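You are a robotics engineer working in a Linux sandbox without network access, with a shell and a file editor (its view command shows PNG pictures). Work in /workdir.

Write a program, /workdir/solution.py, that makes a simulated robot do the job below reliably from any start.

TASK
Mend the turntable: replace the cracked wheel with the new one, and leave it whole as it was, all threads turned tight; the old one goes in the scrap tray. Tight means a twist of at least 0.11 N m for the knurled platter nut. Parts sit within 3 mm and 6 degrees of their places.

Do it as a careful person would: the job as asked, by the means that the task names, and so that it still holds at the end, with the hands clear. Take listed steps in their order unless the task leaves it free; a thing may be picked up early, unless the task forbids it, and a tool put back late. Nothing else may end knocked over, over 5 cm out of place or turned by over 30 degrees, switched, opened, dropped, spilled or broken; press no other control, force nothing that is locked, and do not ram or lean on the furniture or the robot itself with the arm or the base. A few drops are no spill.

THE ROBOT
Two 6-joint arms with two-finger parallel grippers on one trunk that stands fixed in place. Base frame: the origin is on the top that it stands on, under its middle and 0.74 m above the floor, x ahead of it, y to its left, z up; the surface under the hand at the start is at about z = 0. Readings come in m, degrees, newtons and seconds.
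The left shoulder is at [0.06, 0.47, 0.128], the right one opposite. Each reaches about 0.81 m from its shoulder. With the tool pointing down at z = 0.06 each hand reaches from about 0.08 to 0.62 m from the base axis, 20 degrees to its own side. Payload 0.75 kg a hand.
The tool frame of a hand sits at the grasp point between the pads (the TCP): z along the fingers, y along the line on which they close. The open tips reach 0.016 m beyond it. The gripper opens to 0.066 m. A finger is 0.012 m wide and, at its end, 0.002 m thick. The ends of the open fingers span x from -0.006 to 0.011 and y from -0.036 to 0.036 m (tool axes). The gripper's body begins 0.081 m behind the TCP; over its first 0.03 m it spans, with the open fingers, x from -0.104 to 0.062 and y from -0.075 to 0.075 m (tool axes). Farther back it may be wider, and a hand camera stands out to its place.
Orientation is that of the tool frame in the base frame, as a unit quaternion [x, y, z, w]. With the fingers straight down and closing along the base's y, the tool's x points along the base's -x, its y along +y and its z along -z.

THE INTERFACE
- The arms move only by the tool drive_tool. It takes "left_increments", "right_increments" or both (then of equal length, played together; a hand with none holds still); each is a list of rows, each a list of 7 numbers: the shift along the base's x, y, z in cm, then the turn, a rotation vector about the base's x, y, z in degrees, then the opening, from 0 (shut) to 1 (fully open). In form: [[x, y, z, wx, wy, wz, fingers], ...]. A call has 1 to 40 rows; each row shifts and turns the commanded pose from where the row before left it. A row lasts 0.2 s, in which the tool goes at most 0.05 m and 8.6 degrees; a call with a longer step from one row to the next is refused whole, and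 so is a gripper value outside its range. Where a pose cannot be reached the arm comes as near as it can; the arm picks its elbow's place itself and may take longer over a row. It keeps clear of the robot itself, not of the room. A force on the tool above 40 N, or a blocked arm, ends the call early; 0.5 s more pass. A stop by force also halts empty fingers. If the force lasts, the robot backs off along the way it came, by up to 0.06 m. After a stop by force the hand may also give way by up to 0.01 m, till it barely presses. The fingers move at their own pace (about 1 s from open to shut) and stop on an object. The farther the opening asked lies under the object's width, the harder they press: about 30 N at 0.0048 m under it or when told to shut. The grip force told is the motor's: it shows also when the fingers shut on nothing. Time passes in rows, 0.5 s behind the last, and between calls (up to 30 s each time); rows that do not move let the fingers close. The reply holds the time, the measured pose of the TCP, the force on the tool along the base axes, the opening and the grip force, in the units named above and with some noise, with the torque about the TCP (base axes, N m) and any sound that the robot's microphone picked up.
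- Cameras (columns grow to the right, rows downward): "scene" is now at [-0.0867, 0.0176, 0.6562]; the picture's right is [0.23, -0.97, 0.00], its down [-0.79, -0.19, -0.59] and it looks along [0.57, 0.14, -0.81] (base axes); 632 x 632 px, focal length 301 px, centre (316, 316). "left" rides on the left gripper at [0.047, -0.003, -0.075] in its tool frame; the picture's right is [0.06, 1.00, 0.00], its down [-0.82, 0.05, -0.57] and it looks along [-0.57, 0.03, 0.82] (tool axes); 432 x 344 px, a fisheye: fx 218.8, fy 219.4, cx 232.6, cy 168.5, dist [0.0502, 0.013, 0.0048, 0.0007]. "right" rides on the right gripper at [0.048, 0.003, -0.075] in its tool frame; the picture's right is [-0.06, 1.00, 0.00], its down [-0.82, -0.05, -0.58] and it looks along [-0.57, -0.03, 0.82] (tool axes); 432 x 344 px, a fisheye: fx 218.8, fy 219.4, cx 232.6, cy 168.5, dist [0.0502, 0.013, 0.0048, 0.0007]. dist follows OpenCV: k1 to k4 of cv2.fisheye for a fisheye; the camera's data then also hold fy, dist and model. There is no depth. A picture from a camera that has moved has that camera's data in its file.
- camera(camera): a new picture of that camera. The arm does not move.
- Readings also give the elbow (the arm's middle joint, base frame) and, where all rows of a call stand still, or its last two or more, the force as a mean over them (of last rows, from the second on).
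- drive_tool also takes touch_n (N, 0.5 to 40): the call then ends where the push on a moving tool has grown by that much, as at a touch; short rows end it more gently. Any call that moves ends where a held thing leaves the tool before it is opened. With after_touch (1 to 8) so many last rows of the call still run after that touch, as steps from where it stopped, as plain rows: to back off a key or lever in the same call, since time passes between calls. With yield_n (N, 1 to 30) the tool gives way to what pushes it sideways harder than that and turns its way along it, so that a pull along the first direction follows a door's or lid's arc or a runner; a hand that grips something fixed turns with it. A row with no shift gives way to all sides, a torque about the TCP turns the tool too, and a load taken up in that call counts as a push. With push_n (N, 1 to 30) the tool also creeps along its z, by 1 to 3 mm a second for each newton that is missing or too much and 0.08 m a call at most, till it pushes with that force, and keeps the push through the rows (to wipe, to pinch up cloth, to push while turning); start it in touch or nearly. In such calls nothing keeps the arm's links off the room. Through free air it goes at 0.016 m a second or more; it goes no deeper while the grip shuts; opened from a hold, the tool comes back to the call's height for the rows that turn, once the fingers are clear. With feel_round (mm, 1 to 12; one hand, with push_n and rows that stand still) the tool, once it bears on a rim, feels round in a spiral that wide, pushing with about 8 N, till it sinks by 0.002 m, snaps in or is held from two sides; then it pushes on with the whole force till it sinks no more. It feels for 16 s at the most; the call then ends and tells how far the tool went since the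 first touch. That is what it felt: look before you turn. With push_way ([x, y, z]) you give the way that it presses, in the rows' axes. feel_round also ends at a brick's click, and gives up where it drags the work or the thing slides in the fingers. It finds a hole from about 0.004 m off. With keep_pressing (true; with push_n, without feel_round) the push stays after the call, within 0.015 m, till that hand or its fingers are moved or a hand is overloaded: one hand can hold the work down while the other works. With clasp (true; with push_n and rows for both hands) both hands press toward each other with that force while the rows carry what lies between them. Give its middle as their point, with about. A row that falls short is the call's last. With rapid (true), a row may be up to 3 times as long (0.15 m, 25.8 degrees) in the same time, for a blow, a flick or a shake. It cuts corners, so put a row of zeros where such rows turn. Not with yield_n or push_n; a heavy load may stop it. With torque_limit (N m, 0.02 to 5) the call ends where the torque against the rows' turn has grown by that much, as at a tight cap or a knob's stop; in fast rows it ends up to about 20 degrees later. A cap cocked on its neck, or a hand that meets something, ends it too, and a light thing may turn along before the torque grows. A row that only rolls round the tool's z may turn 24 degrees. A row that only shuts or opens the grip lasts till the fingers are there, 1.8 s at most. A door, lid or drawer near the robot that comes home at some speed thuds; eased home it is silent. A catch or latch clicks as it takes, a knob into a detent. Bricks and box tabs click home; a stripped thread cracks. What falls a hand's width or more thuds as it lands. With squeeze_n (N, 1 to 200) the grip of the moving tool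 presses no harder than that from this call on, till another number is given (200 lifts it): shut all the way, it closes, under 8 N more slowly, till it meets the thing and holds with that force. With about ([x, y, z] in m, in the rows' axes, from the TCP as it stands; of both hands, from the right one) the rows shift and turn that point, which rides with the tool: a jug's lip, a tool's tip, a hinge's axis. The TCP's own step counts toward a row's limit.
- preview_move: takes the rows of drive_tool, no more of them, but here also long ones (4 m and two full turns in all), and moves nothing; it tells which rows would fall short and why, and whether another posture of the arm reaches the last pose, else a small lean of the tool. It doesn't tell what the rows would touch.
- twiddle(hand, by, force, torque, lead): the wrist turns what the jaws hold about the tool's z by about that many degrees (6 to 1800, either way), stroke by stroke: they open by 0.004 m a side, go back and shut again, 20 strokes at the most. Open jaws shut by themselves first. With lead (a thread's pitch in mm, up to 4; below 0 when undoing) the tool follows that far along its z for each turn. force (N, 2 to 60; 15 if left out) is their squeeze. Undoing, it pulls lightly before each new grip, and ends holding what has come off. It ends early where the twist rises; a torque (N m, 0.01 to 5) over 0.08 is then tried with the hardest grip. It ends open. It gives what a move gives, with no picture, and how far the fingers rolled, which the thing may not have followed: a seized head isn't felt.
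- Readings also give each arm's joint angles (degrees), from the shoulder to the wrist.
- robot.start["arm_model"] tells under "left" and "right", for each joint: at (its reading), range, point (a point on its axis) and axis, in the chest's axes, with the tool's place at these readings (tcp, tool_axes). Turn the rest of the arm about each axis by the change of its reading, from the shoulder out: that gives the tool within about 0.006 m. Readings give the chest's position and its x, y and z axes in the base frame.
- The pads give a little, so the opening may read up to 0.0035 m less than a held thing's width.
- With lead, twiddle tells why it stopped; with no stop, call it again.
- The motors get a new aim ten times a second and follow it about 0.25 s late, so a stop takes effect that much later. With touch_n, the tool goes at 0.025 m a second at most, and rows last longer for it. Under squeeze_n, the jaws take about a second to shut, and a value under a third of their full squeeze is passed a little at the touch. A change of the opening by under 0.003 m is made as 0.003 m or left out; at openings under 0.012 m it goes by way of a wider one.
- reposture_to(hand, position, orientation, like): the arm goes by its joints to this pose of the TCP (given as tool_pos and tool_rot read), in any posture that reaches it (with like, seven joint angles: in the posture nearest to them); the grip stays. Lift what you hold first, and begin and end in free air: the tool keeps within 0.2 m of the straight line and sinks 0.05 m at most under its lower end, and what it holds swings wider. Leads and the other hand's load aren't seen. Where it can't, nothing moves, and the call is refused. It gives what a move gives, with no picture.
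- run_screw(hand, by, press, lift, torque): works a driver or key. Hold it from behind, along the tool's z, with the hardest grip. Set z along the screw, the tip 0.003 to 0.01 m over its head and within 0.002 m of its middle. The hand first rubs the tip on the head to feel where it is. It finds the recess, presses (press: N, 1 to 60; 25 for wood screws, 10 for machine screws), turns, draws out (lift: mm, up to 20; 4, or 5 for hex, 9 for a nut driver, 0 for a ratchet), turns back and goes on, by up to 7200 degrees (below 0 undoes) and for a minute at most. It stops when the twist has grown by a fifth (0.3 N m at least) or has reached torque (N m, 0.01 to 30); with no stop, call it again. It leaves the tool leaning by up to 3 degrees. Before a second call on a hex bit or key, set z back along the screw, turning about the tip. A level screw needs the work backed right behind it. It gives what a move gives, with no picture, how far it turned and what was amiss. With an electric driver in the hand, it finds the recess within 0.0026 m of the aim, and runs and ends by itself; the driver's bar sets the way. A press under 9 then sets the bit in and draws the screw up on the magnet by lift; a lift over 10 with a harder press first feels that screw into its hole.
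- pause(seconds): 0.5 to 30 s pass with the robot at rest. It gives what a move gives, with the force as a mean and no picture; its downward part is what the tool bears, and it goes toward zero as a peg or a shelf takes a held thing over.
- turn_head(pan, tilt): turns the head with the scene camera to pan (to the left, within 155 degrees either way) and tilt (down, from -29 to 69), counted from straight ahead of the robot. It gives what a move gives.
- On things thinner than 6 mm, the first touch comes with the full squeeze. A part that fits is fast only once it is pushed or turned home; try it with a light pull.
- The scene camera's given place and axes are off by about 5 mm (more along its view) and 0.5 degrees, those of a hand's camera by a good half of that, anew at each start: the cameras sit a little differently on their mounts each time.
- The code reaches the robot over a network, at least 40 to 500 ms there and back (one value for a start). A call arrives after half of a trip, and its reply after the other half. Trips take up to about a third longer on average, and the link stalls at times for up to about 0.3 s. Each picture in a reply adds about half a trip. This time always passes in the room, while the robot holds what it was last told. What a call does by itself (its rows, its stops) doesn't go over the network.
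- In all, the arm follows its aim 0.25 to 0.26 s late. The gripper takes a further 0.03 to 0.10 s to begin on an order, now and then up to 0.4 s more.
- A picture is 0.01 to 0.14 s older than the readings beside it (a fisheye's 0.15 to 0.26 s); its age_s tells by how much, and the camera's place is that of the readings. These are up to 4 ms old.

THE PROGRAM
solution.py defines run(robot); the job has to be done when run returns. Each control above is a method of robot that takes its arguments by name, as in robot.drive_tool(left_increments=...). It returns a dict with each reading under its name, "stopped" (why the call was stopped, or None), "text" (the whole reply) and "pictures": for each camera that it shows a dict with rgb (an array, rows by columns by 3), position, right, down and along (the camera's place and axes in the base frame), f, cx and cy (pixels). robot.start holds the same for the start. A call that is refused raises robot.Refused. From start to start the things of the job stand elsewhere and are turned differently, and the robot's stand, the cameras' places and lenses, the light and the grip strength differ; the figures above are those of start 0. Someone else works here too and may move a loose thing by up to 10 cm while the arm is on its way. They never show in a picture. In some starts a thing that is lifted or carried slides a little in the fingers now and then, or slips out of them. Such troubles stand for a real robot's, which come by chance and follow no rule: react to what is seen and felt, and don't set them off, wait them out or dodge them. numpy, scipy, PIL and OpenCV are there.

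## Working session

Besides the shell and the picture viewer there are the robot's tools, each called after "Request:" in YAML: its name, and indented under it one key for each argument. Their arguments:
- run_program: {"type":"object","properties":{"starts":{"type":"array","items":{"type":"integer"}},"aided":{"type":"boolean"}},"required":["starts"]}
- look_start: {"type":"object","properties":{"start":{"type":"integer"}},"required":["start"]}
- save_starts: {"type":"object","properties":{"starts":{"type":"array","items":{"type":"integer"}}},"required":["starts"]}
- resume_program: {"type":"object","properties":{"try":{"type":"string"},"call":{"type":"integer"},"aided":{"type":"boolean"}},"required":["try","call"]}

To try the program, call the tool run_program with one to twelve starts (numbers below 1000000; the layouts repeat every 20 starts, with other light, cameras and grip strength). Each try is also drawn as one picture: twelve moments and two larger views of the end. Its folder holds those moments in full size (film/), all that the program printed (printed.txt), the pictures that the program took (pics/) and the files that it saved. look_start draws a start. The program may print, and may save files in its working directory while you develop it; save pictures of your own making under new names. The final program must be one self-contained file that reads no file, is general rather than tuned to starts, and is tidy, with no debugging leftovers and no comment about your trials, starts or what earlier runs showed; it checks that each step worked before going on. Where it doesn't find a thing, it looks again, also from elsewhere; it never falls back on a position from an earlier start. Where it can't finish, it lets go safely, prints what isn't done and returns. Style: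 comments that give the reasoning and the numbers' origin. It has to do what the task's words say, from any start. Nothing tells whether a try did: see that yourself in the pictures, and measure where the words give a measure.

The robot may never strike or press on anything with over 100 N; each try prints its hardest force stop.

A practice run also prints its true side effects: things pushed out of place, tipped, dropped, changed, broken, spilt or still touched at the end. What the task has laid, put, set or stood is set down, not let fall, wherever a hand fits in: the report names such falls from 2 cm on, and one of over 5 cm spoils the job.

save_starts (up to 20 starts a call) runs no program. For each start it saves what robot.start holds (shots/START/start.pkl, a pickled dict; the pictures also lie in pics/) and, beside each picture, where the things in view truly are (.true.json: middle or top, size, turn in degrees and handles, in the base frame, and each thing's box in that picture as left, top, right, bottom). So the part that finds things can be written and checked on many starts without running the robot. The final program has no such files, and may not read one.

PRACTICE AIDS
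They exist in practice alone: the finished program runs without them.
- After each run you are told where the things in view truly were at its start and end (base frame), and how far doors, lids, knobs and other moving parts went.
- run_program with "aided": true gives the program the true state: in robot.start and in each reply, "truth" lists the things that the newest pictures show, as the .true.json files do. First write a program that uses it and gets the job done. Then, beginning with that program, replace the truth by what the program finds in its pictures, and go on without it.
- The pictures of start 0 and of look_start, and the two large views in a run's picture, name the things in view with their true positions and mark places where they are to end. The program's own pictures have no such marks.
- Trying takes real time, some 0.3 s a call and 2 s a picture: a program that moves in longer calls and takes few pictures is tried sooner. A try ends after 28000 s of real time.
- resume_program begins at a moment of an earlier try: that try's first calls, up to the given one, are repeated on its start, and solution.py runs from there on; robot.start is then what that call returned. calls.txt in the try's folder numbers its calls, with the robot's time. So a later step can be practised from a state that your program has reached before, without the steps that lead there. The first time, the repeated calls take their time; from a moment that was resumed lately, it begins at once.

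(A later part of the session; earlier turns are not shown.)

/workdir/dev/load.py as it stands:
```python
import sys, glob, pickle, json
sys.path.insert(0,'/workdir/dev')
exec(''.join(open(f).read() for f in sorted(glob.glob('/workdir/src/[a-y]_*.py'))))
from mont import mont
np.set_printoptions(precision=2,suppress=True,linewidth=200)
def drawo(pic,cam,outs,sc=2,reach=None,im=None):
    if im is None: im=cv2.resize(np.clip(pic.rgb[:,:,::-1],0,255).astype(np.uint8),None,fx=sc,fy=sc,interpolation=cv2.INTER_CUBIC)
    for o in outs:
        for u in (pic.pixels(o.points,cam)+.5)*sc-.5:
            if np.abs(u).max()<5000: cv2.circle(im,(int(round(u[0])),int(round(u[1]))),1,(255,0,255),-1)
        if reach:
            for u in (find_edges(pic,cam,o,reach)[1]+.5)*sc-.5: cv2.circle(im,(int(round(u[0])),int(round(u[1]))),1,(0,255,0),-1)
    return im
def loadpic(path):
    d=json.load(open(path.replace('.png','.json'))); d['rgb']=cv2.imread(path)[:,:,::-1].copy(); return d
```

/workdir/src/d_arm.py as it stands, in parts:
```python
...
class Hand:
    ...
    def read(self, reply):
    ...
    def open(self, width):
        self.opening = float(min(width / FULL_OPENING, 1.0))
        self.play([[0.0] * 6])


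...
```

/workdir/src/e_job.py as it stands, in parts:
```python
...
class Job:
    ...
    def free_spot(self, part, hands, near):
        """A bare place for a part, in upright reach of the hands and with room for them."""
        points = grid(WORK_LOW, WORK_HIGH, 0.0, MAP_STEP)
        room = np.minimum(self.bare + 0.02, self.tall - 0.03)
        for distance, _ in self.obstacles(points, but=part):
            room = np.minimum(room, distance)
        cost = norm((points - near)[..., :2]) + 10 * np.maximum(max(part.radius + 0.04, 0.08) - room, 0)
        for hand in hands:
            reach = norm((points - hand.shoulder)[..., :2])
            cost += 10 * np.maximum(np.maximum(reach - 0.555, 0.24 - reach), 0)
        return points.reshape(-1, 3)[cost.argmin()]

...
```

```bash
        hand.learn(seen)
        axes = upright(hand.tool @ inverse(seen))[:3, :3]
        self.case = pose(hand.position - axes @ seen[:3, 3], axes)
        picture.camera = self.case @ fit.camera
        return picture

    def on_case(self, spot):
        return spot[2] > DECK_Z / 2

    def see_part(self, hand, part):
        """Look at a part that is not held, and return where it stands."""
        if part.name in self.seated:
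            self.see_case(hand)
            return self.spot(part)
        spot = self.spot(part)
        if self.on_case(spot):
            local = place(inverse(self.case), spot)
            picture = self.see_case(hand)
            spot, doubt = place(self.case, local), 0.0005
        else:
            picture, doubt = hand.look(), 0.003
        found = candidates(picture, part, spot[2], spot - 0.2, spot + 0.2, 0.004 if part is PLATTER else 0.0015)
        for guess, _ in sorted(found, key=lambda candidate: norm(candidate[0] - spot)):
            seen = fit_part(picture, part, pose(guess), (0.005, 0.005, doubt, 1, 1, 0.01), (10, 6, 4, 2, 2))
            if seen is not None:
                self.loose[part.name] = seen[:3, 3]
                return seen[:3, 3]
        raise Trouble(f"the {part.name} is not where it was")

    def see_held(self, hand, picture):
        seen = fit_part(picture, hand.held, picture.camera @ inverse(hand.mount) @ hand.hold,
                        (0.002, 0.002, 0.002, 0.5, 0.5, 0.01))
        if seen is None:
            raise Trouble(f"the {hand.held.name} is not as it was in the fingers")
        hand.hold = hand.mount @ inverse(picture.camera) @ seen

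    # ---- handling

    def grip_point(self, part, spot, yaw):
        """The tool's position for taking a part: 2 mm aside puts it on the middle of the pads."""
        return spot + (part.tips + TIPS) * UP + (0.0005 if part is NUT else 0.002) * toward(yaw)

    def seat_yaw(self, part):
        """At the pin the hand's box points across the case, away from the other hand."""
        if part in (NUT, PLATTER):
            return self.left.azimuth(place(self.case, part.seat))
        return heading(self.case[:3, 1])

    def reach_round(self, hand, part, yaw=None):
        """Bring the open fingers round a part, looking as they come nearer."""
        hand.open(part.width + ROOM)
        over = (part.height - part.tips + 0.012) * UP
        spot = self.spot(part)
        for look in range(6):
            if yaw is None or (look and not self.on_case(spot) and norm((spot - hand.position)[:2]) > 0.02):
                yaw = self.best_yaw(hand, part, self.grip_point(part, spot, 0))
            aim = self.grip_point(part, spot, yaw)
            self.travel(hand, aim + over + (0.015 * UP if look == 0 else 0), yaw)
            spot = self.see_part(hand, part)
            aim = self.grip_point(part, spot, yaw)
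            if norm((aim - hand.position)[:2]) < 0.003 and hand.tool[2, 2] < -np.cos(np.radians(1 + hand.lean_for(aim))):
                break
        hand.creep(aim + 0.003 * UP)
        spot = self.see_part(hand, part)
        hand.creep(self.grip_point(part, spot, yaw), within=0.0008)
        return spot

    def grip(self, hand, part, spot):
        hand.open(0)
        if abs(hand.width - part.width + 0.0015) > 0.003:
            raise Trouble(f"the fingers missed the {part.name}")
        hand.held, hand.hold = part, inverse(hand.tool) @ pose(spot)
        hand.hold[1, 3] = 0.0  # the fingers centre it
        if part.name in self.seated:
            self.see_held(hand, self.see_case(hand))
            self.seats[part.name] = place(inverse(self.case) @ hand.tool, hand.hold[:3, 3])
        else:
            self.see_held(hand, hand.look())

    def lift(self, hand, height):
        hand.move(hand.position + height * UP, speed=0.04)
        self.seated.discard(hand.held.name)
        self.loose.pop(hand.held.name, None)

    def over(self, hand, spot, yaw):
        """The tool's position that puts the held part on a spot."""
        return spot - hand.stance(spot + TIPS * UP, yaw)[:3, :3] @ hand.hold[:3, 3]

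    def let_go(self, hand):
        part = hand.held
        hand.relax()
        hand.open(part.width + ROOM / 2)
        hand.held = None
        hand.move(hand.position + (part.height - part.tips + 0.015) * UP, speed=0.05)

    def set_down(self, hand, spot, yaw=None):
        part = hand.held
        if yaw is None:
            yaw = self.best_yaw(hand, part, self.grip_point(part, spot, 0))
        aim = self.over(hand, spot, yaw)
        self.travel(hand, aim + 0.010 * UP, yaw)
        if not hand.feel(aim - 0.015 * UP):
            raise Trouble(f"nothing takes the {part.name}'s weight")
        self.loose[part.name] = at_height(place(hand.tool, hand.hold[:3, 3]), spot[2])
        self.let_go(hand)

    # ---- the steps

    def prepare(self):
        self.robot.turn_head(pan=10, tilt=56)
        picture = self.survey()
        for hand in (self.left, self.right):
            hand.calibrate()
        found = [c for c in candidates(picture, NEW_WHEEL, 0.0, WORK_LOW, WORK_HIGH, 0.002)
                 if self.on_map(self.tall, c[0][None])[0] > 0.01 and beyond_box(c[0], self.case, CASE_HALF) > 0.01]
        if found:
            self.loose[NEW_WHEEL.name] = max(found, key=lambda c: c[1])[0]

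    def roll(self, hand, by, step=24.0, **options):
        """Turn the wrist alone, anticlockwise from above."""
        count = int(np.ceil(abs(by) / step - 1e-9))
        before = hand.angles[5]
        axis = -hand.chain.forward(hand.goal + hand.way * hand.FRICTION)[0][:3, 2]
        stopped = hand.play([[0, 0, 0, *(axis * by / count)]] * count, **options)
        turned = (hand.angles[5] - before) * hand.chain.forward(hand.angles)[1][5, 5]
        hand.goal = np.r_[hand.goal[:5], hand.angles[5]]
        hand.yaw = heading(-hand.tool[:3, 0])
        return stopped, turned

    def wrist_roll(self, hand):
        return wrap(heading(-hand.tool[:3, 0]) - hand.azimuth(hand.position))

    def unscrew(self):
        hand = self.left
        self.travel(hand, self.spot(NUT) + 0.075 * UP, self.seat_yaw(NUT))
        self.see_case(hand)
        spot = self.reach_round(hand, NUT, self.seat_yaw(NUT))
        self.grip(hand, NUT, spot)
        hand.held = None
        turned = 0.0
        for stroke in range(14):
            hand.open(NUT.width + 0.008)
            if stroke >= 5:
                hand.arrive(self.grip_point(NUT, self.spot(NUT) + turned / 360 * MM * UP, hand.yaw), hand.yaw)
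            self.roll(hand, -162 - self.wrist_roll(hand))
            hand.open(0)
            turned += self.roll(hand, 162 - self.wrist_roll(hand))[1]
            if stroke >= 4 and not hand.feel(hand.position + 0.02 * UP, short=0.004, step=0.004):
                hand.held = NUT
                self.seated.discard(NUT.name)
                return
            if stroke >= 4:
                hand.relax()
        raise Trouble("the nut does not come off")

    def remove_nut(self):
        self.unscrew()
        self.set_down(self.left, self.nut_spot)

    def remove_platter(self):
        hand = self.left
        yaw = self.seat_yaw(PLATTER)
        self.grip(hand, PLATTER, self.reach_round(hand, PLATTER, yaw))
        self.lift(hand, SPINDLE_TIP_Z - PLATTER.seat[2] + 0.02)
        self.set_down(hand, self.platter_spot, yaw)

    def plan(self):
        middle = place(self.case, PLATTER.seat)
        self.platter_spot = self.free_spot(PLATTER, [self.left], self.left.shoulder + [0.28, 0.0, 0.0])
        self.loose[PLATTER.name] = self.platter_spot
        seated, self.seated = self.seated, set()
        self.nut_spot = self.free_spot(NUT, [self.left], (middle + self.left.shoulder) / 2)
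        self.seated = seated
        del self.loose[PLATTER.name]

    def brace(self):
        """Press the right hand's shut fingers on the deck: the case is lighter than the cap's hold."""
        hand = self.right
        local = np.array([0.038, -0.035, DECK_Z])

        def aim(height):
            tip = place(self.case, local) + height * UP
            yaw = hand.azimuth(tip)
            lean = max(35.0, hand.lean_for(tip + 0.01 * UP) + 1)
            return tip - hand.stance(tip, yaw, lean)[:3, :3] @ [0.008, 0, TIPS], yaw, lean

        hand.open(FULL_OPENING)
        self.travel(hand, *aim(0.075))
        self.see_case(hand)
        hand.open(0)
        hand.arrive(*aim(0.012))
        if not hand.feel(aim(-0.015)[0]):
            raise Trouble("the right hand does not meet the deck")
        for _ in range(5):
            missing = 28 * UP - hand.force
            if missing[2] < 3:
                break
            hand.push(-0.6 * missing)

    def remove_cap(self):
        hand = self.left
        self.withdraw(hand)
        self.brace()
        self.grip(hand, CAP, self.reach_round(hand, CAP, self.seat_yaw(CAP)))
        z = hand.position[2]
        for _ in range(12):
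            hand.push(4 * UP)
            if hand.position[2] > z + 0.015:
                break
        hand.relax()
        self.lift(hand, 0.01)
        self.right.relax()
        self.withdraw(self.right)
        self.set_down(hand, place(self.case, [-0.085, 0.04, DECK_Z]), hand.yaw)

    def steps(self):
        return [self.prepare, self.plan, self.remove_nut, self.remove_platter, self.remove_cap]

E
cat > src/z_debug.py <<'E'

import pickle, base64, traceback, os
np.set_printoptions(precision=2, suppress=True, linewidth=220)
PARTS = {p.name: p for p in (NUT, PLATTER, CAP, OLD_WHEEL, NEW_WHEEL)}
TRACE = open('trace.txt', 'w')
def note(*a):
    print(*a, file=TRACE, flush=True)
class Proxy:
    def __init__(s, robot, n):
        s.robot, s.n, s.start, s.Refused, s.job, s.truth = robot, n, robot.start, robot.Refused, None, {}
    def __getattr__(s, name):
        def f(**kw):
            r = getattr(s.robot, name)(**kw); s.n += 1
            who = [x.name for x in traceback.extract_stack()[:-1] if x.name not in ('play', 'call', 'drive', 'run', 'w', '<module>')][-3:]
            if name == 'camera':
                note(f"{s.n:4d} cam {kw['camera']} {'/'.join(who)}")
                for t in r.get('truth', []):
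                    if 'centre' in t and t['name'] != 'service leaflet':
                        v = (tuple(t['centre']), t.get('yaw'), t.get('tilt'))
                        if s.truth.get(t['name']) != v: note('        TRUTH', t['name'], *v)
                        s.truth[t['name']] = v
                return r
            k = 'right' if 'right_increments' in kw or kw.get('hand') == 'right' else 'left'
            ex = [l for l in r['text'].split('\n') if l and not l.startswith(('left', 'right', 'chest', 'head', 'time'))]
            o = {a: b for a, b in kw.items() if 'increments' not in a}
            note(f"{s.n:4d} {r['time']:6.1f} {k[0].upper()} {'/'.join(who)} n={len(kw.get(k + '_increments', []))} p={np.array(r[k+'_tool_pos'])*1000} F={r[k+'_force']} Tz={r[k+'_torque'][2]} w={r[k+'_grip_width']*1000:.1f} q6={r[k+'_joint angles'][6]}", o or '', r['stopped'] or '', ex or '')
            return r
        return f
def wrap_method(cls, name, after):
    f = getattr(cls, name)
    def w(self, *a, **k):
        r = f(self, *a, **k); after(self, r, *a, **k); return r
    setattr(cls, name, w)
_fit = fit_outlines
FITS = []
def fit_outlines(views, camera, spread, reaches, pivot=(0, 0, 0)):
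    r = _fit(views, camera, spread, reaches, pivot)
    note('        fit', r.points, round(r.share, 2), 'moved', (inverse(r.camera) @ np.r_[pivot, 1] - inverse(camera) @ np.r_[pivot, 1])[:3] * 1000, turn_vector(r.camera[:3, :3] @ camera[:3, :3].T))
    p, o = views[-1]; sc = 2
    im = cv2.resize(np.clip(p.rgb[:, :, ::-1], 0, 255).astype(np.uint8), None, fx=sc, fy=sc, interpolation=cv2.INTER_CUBIC)
    for ol in o(r.camera[:3, 3]):
        for u in (p.pixels(ol.points, r.camera) + .5) * sc - .5:
            if np.abs(u).max() < 5000: cv2.circle(im, (int(round(u[0])), int(round(u[1]))), 1, (255, 0, 255), -1)
        for u in (find_edges(p, r.camera, ol, 2)[1] + .5) * sc - .5: cv2.circle(im, (int(round(u[0])), int(round(u[1]))), 1, (0, 255, 0), -1)
    FITS.append(1); cv2.imwrite(f'fit_{PROXY[0].n:04d}_{len(FITS):03d}.jpg', im)
    return r
PROXY = []
LOOKS = {}
wrap_method(Hand, 'look', lambda h, r: LOOKS.__setitem__(PROXY[0].n, dict(side=h.side, camera=r.camera.copy(), mount=h.mount, gains=h.gains, width=h.width, angles=h.angles, hold=h.hold, case=PROXY[0].job.case)))
wrap_method(Hand, 'creep', lambda h, r, p, **k: note('        creep miss', (p - h.position) * 1000))
wrap_method(Hand, 'feel', lambda h, r, p, **k: note('        feel', r, 'at', h.position * 1000, 'goal', h.tool_at(h.goal)[:3, 3] * 1000))
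def _sc(j, r, h):
    t = inverse(j.case) @ h.tool
    note('        case', j.case[:2, 3] * 1000, round(heading(j.case[:3, 0]), 1), 'tool in case', t[:3, 3] * 1000, 'tilt', np.degrees(t[:2, 2]), 'offs', h.offsets, 'rise', round(h.rise * 1000, 1))
wrap_method(Job, 'see_case', _sc)
wrap_method(Job, 'see_part', lambda j, r, h, p: note('        part', p.name, r * 1000, 'in tool', place(inverse(h.tool), r) * 1000))
wrap_method(Job, 'see_held', lambda j, r, h, p: note('        held', h.held.name, h.hold[:3, 3] * 1000, 'tilt', np.degrees(h.hold[:2, 2])))
def dump(job, i):
    d = dict(i=i, n=job.robot.n, job={k: v for k, v in job.__dict__.items() if k not in ('robot', 'left', 'right')}, start={k: v for k, v in job.robot.start.items() if k not in ('pictures', 'truth')})
    for h in (job.left, job.right):
        d[h.side] = {k: (v.name if k == 'held' and v else v) for k, v in h.__dict__.items() if k not in ('robot', 'chain', 'reply')}
    pickle.dump(d, open(f'state_{i}.pkl', 'wb'))
def run(robot):
    import zlib
    d = pickle.loads(zlib.decompress(base64.b64decode(STATE))) if STATE else None
    P = Proxy(robot, d['n'] if d else 0); PROXY.append(P)
    if d: P.start = d['start']
    job = P.job = Job(P)
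    if d:
        job.__dict__.update(d['job'])
        for h in (job.left, job.right):
            h.__dict__.update(d[h.side]); h.held = PARTS.get(h.held)
    try:
        for i, step in enumerate(job.steps()):
            if d and i < d['i']: continue
            if i >= LAST: break
            dump(job, i); note('=====', i, step.__name__, 'call', P.n); print(i, step.__name__, P.n, end='; ')
            step()
        dump(job, i + (i < LAST))
        extra(job)
    except Exception as e:
        note(traceback.format_exc()); print('FAILED', repr(e))
        try:
            robot.camera(camera='left'); robot.camera(camera='scene')
        except Exception: pass
    pickle.dump(LOOKS, open('looks.pkl', 'wb'))
def extra(job): pass
E
cat > dev/build.py <<'E'
"""build.py final | build.py [-s state.pkl] [-l last] [-x extra.py]"""
import sys, glob, base64, zlib, argparse, pickle
a=argparse.ArgumentParser(); a.add_argument('mode',nargs='?'); a.add_argument('-s'); a.add_argument('-l',type=int,default=99); a.add_argument('-x'); a=a.parse_args()
src=''.join(open(f).read() for f in sorted(glob.glob('/workdir/src/[a-y]_*.py'))).rstrip()+'\n'
if a.mode!='final':
    st=base64.b64encode(zlib.compress(open(a.s,'rb').read())).decode() if a.s else ''
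    src+=open('/workdir/src/z_debug.py').read()+f'STATE={st!r}\nLAST={a.l}\n'+(open(a.x).read() if a.x else '')
    if a.s: print('resume at call',pickle.load(open(a.s,'rb'))['n'])
compile(src,'solution.py','exec'); open('/workdir/solution.py','w').write(src)
E
cat > dev/fake.py <<'E'
# kinematic stand-in for the robot: catches plain bugs before a real try
exec(open('/workdir/dev/load.py').read())
class Fake:
    class Refused(Exception): pass
    def __init__(s,i):
        s.start=pickle.load(open(f'/workdir/shots/{i}/start.pkl','rb')); s.r=dict(s.start); s.t=0
        s.ch={h:Chain(s.start['arm_model'][h],np.array(s.start['chest position'])) for h in('left','right')}
    def drive_tool(s,left_increments=None,right_increments=None,**kw):
        h='left' if left_increments else 'right'; rows=left_increments or right_increments
        T=pose(s.r[h+'_tool_pos'],Rotation.from_quat(s.r[h+'_tool_rot']).as_matrix()); q=np.array(s.r[h+'_joint angles'])[Chain.JOINTS]
        for r in rows:
            assert norm(np.array(r[:3]))<=5 and norm(np.array(r[3:6]))<=24.01
            T=pose(T[:3,3]+np.array(r[:3])/100,turn(r[3:6])@T[:3,:3]); q=s.ch[h].solve(T,q); s.t+=.2
        s.t+=.8; s.r=dict(s.r); s.r.update({h+'_tool_pos':T[:3,3],h+'_tool_rot':Rotation.from_matrix(T[:3,:3]).as_quat(),h+'_joint angles':np.insert(q,2,0),h+'_grip_width':r[6]*.066,'time':s.t})
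        return s.r
    def camera(s,camera): return dict(pictures=s.start['pictures'])
    def turn_head(s,**k): return s.r
if __name__=='__main__':
    ims=[]
    for i in range(20):
        R=Fake(i); j=Job(R); Hand.calibrate=lambda s:None
        j.prepare(); j.plan()
        j.travel(j.left,j.spot(NUT)+0.075*UP,j.seat_yaw(NUT))
        w=j.loose.get('new wheel'); h=j.right
        print(i,j.platter_spot,j.nut_spot,w,round(wrap(j.best_yaw(h,NEW_WHEEL,w+.018*UP)-h.azimuth(w))),h.lean_for(w+.018*UP),(j.left.position-j.spot(NUT))*1000,round(R.t))
        p=j.overview(); im=np.clip(p.from_above(grid(WORK_LOW,WORK_HIGH,0,MAP_STEP))[0][:,:,::-1],0,255).astype(np.uint8).copy(); im[j.tall==0,0]=255
        for s,r in((j.platter_spot,17),(j.nut_spot,2)):
            c=((s[:2]-WORK_LOW)/MAP_STEP).astype(int); cv2.circle(im,(int(c[1]),int(c[0])),r,(0,255,0),1)
        ims.append(np.ascontiguousarray(im[::-1,::-1]))
    mont(ims,'pics/m.png',5,1.3)
E
python3 dev/fake.py
```

```text
0 [0.34 0.47 0.  ] [0.01 0.23 0.  ] [ 0.23 -0.16  0.  ] 0 0.0 [ 0.55 -0.84 71.67] 11
1 [0.34 0.47 0.  ] [0.  0.2 0. ] [ 0.16 -0.08  0.  ] 20 0.0 [-0.03  0.05 75.02] 12
2 [0.34 0.51 0.  ] [0.08 0.23 0.  ] [ 0.19 -0.04  0.  ] 0 0.0 [ 0.67 -0.72 71.71] 9
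3 [0.34 0.47 0.  ] [0.22 0.3  0.  ] [ 0.18 -0.15  0.  ] 0 0.0 [ 1.26 -1.36 70.36] 23
4 [0.31 0.54 0.  ] [0.09 0.23 0.  ] [0.32 0.01 0.  ] 0 0.0 [ 0.71 -0.68 71.7 ] 11
5 [0.34 0.47 0.  ] [0.06 0.23 0.  ] [ 0.26 -0.19  0.  ] 0 0.0 [ 0.56 -0.94 71.54] 17
6 [0.34 0.47 0.  ] [0.22 0.3  0.  ] [ 0.17 -0.17  0.  ] 0 0.0 [ 0.84 -1.29 70.62] 23
7 [0.37 0.48 0.  ] [0.   0.19 0.  ] [ 0.16 -0.1   0.  ] 0 0.0 [-0.03  0.06 75.02] 10
8 [0.34 0.47 0.  ] [0.18 0.26 0.  ] [ 0.26 -0.29  0.  ] 0 0.0 [ 0.78 -1.39 70.71] 23
9 [0.33 0.5  0.  ] [0.16 0.25 0.  ] [0.33 0.02 0.  ] -120 0.0 [ 0.86 -0.66 71.51] 10
10 [0.34 0.47 0.  ] [0.13 0.24 0.  ] [ 0.18 -0.09  0.  ] 0 0.0 [ 1.05 -1.01 70.43] 20
11 [0.34 0.47 0.  ] [0.22 0.3  0.  ] [ 0.33 -0.13  0.  ] -10 0.0 [ 1.24 -1.35 70.35] 22
12 [0.36 0.55 0.  ] [0.05 0.23 0.  ] [ 0.15 -0.07  0.  ] -10 0.0 [-0.04  0.04 75.01] 10
13 [0.34 0.47 0.  ] [0.05 0.23 0.  ] [ 0.31 -0.06  0.  ] 0 0.0 [ 0.75 -0.87 71.43] 14
14 [0.34 0.47 0.  ] [0.05 0.23 0.  ] [ 0.29 -0.15  0.  ] 0 0.0 [ 0.5  -0.89 71.65] 15
15 [0.39 0.54 0.  ] [0.01 0.24 0.  ] [0.35 0.07 0.  ] 0 8.5 [ 0.72 -0.65 71.77] 9
16 [0.33 0.48 0.  ] [0.13 0.24 0.  ] [ 0.13 -0.18  0.  ] -150 0.0 [ 0.38 -1.28 71.2 ] 22
17 [0.32 0.57 0.  ] [0.09 0.23 0.  ] [ 0.41 -0.    0.  ] 0 1.25 [ 0.73 -0.63 71.79] 10
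18 [0.34 0.47 0.  ] [0.03 0.23 0.  ] [0.45 0.06 0.  ] -30 22.5 [ 0.51 -0.95 71.57] 13
19 [0.33 0.48 0.  ] [0.08 0.23 0.  ] [ 0.25 -0.16  0.  ] 0 0.0 [ 0.71 -0.79 71.54] 16
```

View /workdir/pics/m.png

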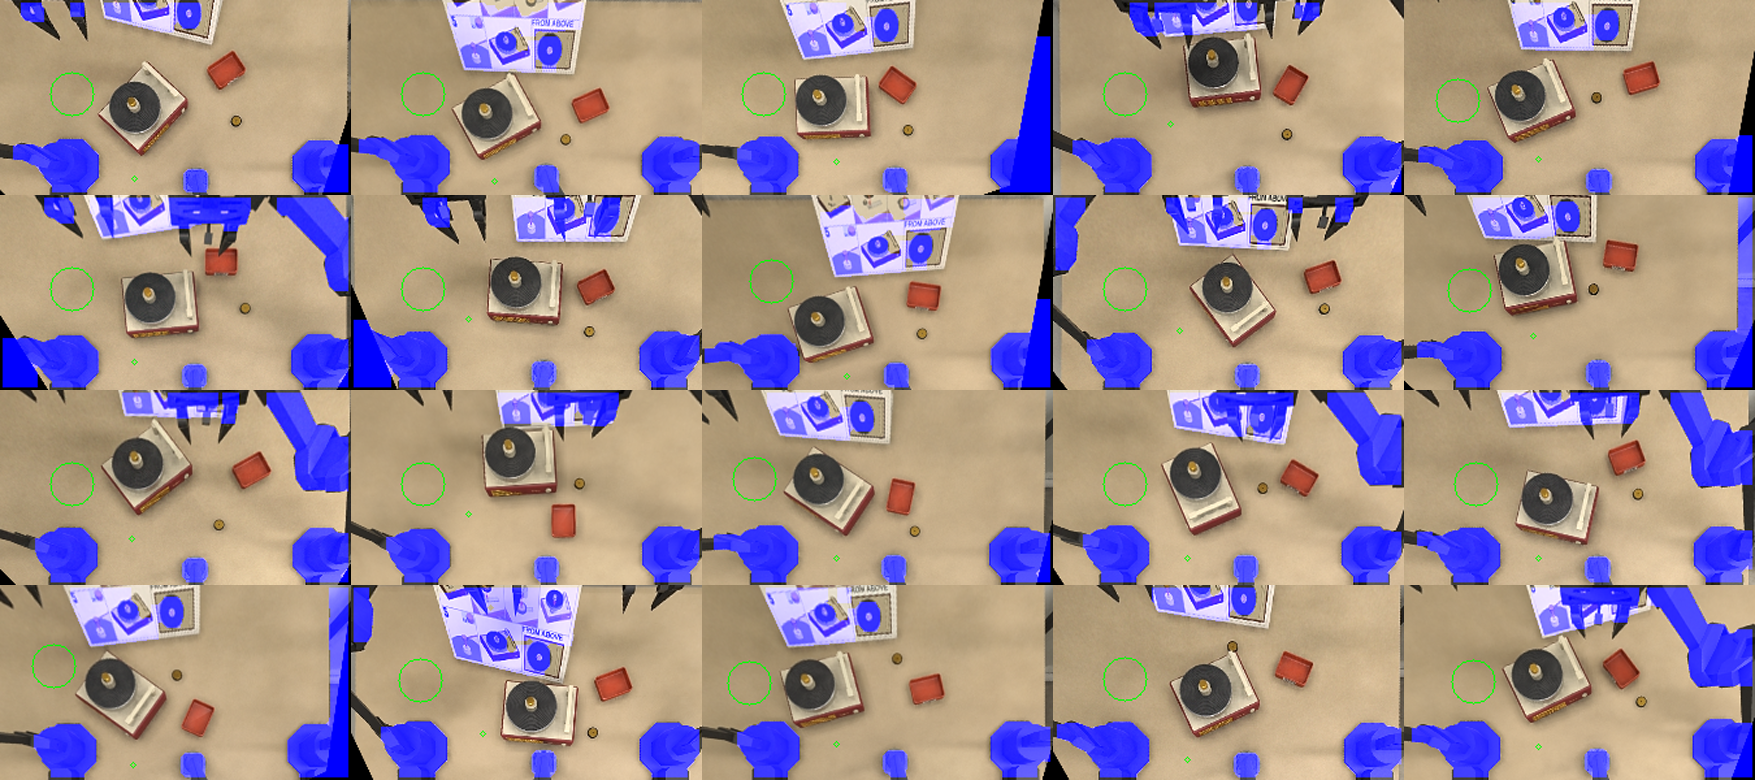

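```bash
cd /workdir && python3 - <<'E'
p='/workdir/src/e_job.py'; s=open(p).read()
s=s.replace('''        for hand in hands:
            reach''','''        cost += 3 * np.maximum(0.12 - points[..., 0], 0)  # what slips near the table's edge may roll off
        for hand in hands:
            reach''')
open(p,'w').write(s)
E
python3 dev/fake.py | cut -c1-50 | tr '\n' ';'; python3 dev/build.py
```

```text
0 [0.34 0.47 0.  ] [0.42 0.33 0.  ] [ 0.23 -0.16  ;1 [0.34 0.47 0.  ] [0.27 0.63 0.  ] [ 0.16 -0.08  ;2 [0.34 0.51 0.  ] [0.08 0.23 0.  ] [ 0.19 -0.04  ;3 [0.34 0.47 0.  ] [0.22 0.3  0.  ] [ 0.18 -0.15  ;4 [0.31 0.54 0.  ] [0.12 0.17 0.  ] [0.32 0.01 0. ;5 [0.34 0.47 0.  ] [0.25 0.34 0.  ] [ 0.26 -0.19  ;6 [0.34 0.47 0.  ] [0.22 0.3  0.  ] [ 0.17 -0.17  ;7 [0.37 0.48 0.  ] [0.26 0.61 0.  ] [ 0.16 -0.1   ;8 [0.34 0.47 0.  ] [0.18 0.26 0.  ] [ 0.26 -0.29  ;9 [0.33 0.5  0.  ] [0.16 0.25 0.  ] [0.33 0.02 0. ;10 [0.34 0.47 0.  ] [0.13 0.24 0.  ] [ 0.18 -0.09 ;11 [0.34 0.47 0.  ] [0.22 0.3  0.  ] [ 0.33 -0.13 ;12 [0.36 0.55 0.  ] [0.25 0.67 0.  ] [ 0.15 -0.07 ;13 [0.34 0.47 0.  ] [0.26 0.34 0.  ] [ 0.31 -0.06 ;14 [0.34 0.47 0.  ] [0.43 0.33 0.  ] [ 0.29 -0.15 ;15 [0.39 0.54 0.  ] [0.24 0.63 0.  ] [0.35 0.07 0.;16 [0.33 0.48 0.  ] [0.13 0.24 0.  ] [ 0.13 -0.18 ;17 [0.32 0.57 0.  ] [0.1  0.21 0.  ] [ 0.41 -0.   ;18 [0.34 0.47 0.  ] [0.4  0.32 0.  ] [0.45 0.06 0.;19 [0.33 0.48 0.  ] [0.12 0.15 0.  ] [ 0.25 -0.16 ;
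```

Request:
run_program:
  starts: [0,5,15,16]
  aided: true

```text
start 0: the program ran to its end; ended at 229 s after 123 calls; force stops 0; side effects: none; picture: runs/008_start0/film.png
truly, at the start (base frame, m): turntable case middle [0.259, 0.189, 0.057], turned -43.0 degrees; new wheel middle [0.234, -0.153, 0.004], turned 145.0 degrees; platter middle [0.24, 0.206, 0.084], turned -43.0 degrees; knurled platter nut middle [0.24, 0.206, 0.113], turned -43.0 degrees; scrap tray top [0.419, -0.113, 0.004], turned -56.0 degrees; scrap tray middle [0.419, -0.113, 0.011], turned -56.0 degrees; service leaflet middle [0.666, 0.122, 0.133], turned -104.0 degrees
truly, at the end (base frame, m): turntable case middle [0.256, 0.192, 0.057], turned -43.0 degrees; new wheel middle [0.234, -0.153, 0.004], turned 145.0 degrees; platter middle [0.34, 0.469, 0.022], turned 147.0 degrees; wheel cap middle [0.179, 0.201, 0.074], turned -43.0 degrees; knurled platter nut middle [0.431, 0.321, 0.007], turned -134.0 degrees; cracked wheel middle [0.179, 0.201, 0.065], turned -43.0 degrees; scrap tray top [0.419, -0.113, 0.004], turned -56.0 degrees; scrap tray middle [0.419, -0.113, 0.011], turned -56.0 degrees; service leaflet middle [0.666, 0.122, 0.133], turned -104.0 degrees
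0 prepare 0; 1 plan 16; 2 remove_nut 16; 3 remove_platter 83; 4 remove_cap 111; FAILED Trouble('the turntable is not where it was')

start 5: the program ran to its end; ended at 282 s after 167 calls; force stops 0; side effects: none; picture: runs/008_start5/film.png
truly, at the start (base frame, m): turntable case middle [0.26, 0.121, 0.057], turned -85.0 degrees; new wheel middle [0.261, -0.193, 0.004], turned -26.0 degrees; platter middle [0.257, 0.147, 0.084], turned -85.0 degrees; knurled platter nut middle [0.257, 0.147, 0.113], turned -85.0 degrees; scrap tray top [0.431, -0.101, 0.004], turned -90.0 degrees; scrap tray middle [0.431, -0.101, 0.011], turned -90.0 degrees; service leaflet middle [0.651, 0.155, 0.133], turned -82.0 degrees
truly, at the end (base frame, m): turntable case middle [0.257, 0.124, 0.057], turned -84.0 degrees; new wheel middle [0.261, -0.193, 0.004], turned -26.0 degrees; platter middle [0.347, 0.467, 0.022], turned 109.0 degrees; wheel cap middle [0.204, 0.182, 0.074], turned -84.0 degrees; knurled platter nut middle [0.37, 0.526, 0.031], turned -59.0 degrees; cracked wheel middle [0.204, 0.182, 0.065], turned -84.0 degrees; scrap tray top [0.431, -0.101, 0.004], turned -90.0 degrees; scrap tray middle [0.431, -0.101, 0.011], turned -90.0 degrees; service leaflet middle [0.651, 0.155, 0.133], turned -82.0 degrees
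0 prepare 0; 1 plan 16; 2 remove_nut 16; 3 remove_platter 134; 4 remove_cap 158; FAILED Trouble('the turntable is not where it was')

start 15: the program ran to its end; ended at 208 s after 122 calls; force stops 0; side effects: none; picture: runs/008_start15/film.png
truly, at the start (base frame, m): turntable case middle [0.252, 0.259, 0.057], turned -126.0 degrees; new wheel middle [0.349, 0.059, 0.004], turned 92.0 degrees; platter middle [0.267, 0.28, 0.084], turned -126.0 degrees; knurled platter nut middle [0.267, 0.28, 0.113], turned -126.0 degrees; scrap tray top [0.181, -0.021, 0.004], turned -24.0 degrees; service leaflet middle [0.58, 0.194, 0.133], turned -83.0 degrees
truly, at the end (base frame, m): turntable case middle [0.252, 0.26, 0.057], turned -125.0 degrees; new wheel middle [0.349, 0.059, 0.004], turned 92.0 degrees; platter middle [0.392, 0.538, 0.022], turned -158.0 degrees; wheel cap middle [0.249, 0.338, 0.074], turned -125.0 degrees; knurled platter nut middle [0.242, 0.623, 0.007], turned 156.0 degrees; cracked wheel middle [0.249, 0.338, 0.065], turned -125.0 degrees; scrap tray top [0.181, -0.021, 0.004], turned -24.0 degrees; scrap tray middle [0.181, -0.021, 0.011], turned -24.0 degrees; service leaflet middle [0.58, 0.194, 0.133], turned -83.0 degrees
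0 prepare 0; 1 plan 16; 2 remove_nut 16; 3 remove_platter 92; 4 remove_cap 114; FAILED Trouble('the turntable is not where it was')

start 16: the program ran to its end; ended at 95 s after 60 calls; force stops 1, the hardest at 45 N; side effects: singles nut is still touched; picture: runs/008_start16/film.png
truly, at the start (base frame, m): turntable case middle [0.18, 0.015, 0.057], turned -95.0 degrees; new wheel middle [0.123, -0.186, 0.004], turned 3.0 degrees; platter middle [0.182, 0.041, 0.084], turned -95.0 degrees; knurled platter nut middle [0.182, 0.041, 0.113], turned -95.0 degrees; scrap tray top [0.301, -0.26, 0.004], turned 111.0 degrees; service leaflet middle [0.45, 0.112, 0.133], turned -103.0 degrees; scrap tray middle [0.301, -0.26, 0.011], turned 111.0 degrees
truly, at the end (base frame, m): turntable case middle [0.18, 0.017, 0.057], turned -95.0 degrees; new wheel middle [0.123, -0.186, 0.004], turned 3.0 degrees; platter middle [0.181, 0.043, 0.084], turned 39.0 degrees; knurled platter nut middle [0.182, 0.043, 0.117], turned 64.0 degrees; scrap tray top [0.301, -0.26, 0.004], turned 111.0 degrees; service leaflet middle [0.45, 0.112, 0.133], turned -103.0 degrees; scrap tray middle [0.301, -0.26, 0.011], turned 111.0 degrees
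0 prepare 0; 1 plan 16; 2 remove_nut 16; FAILED Stopped('stopped in row 3 (left hand): the force on the tool passed its limit at 45 N (the readings are from after the stop); the commanded pose is now the measured one')
```

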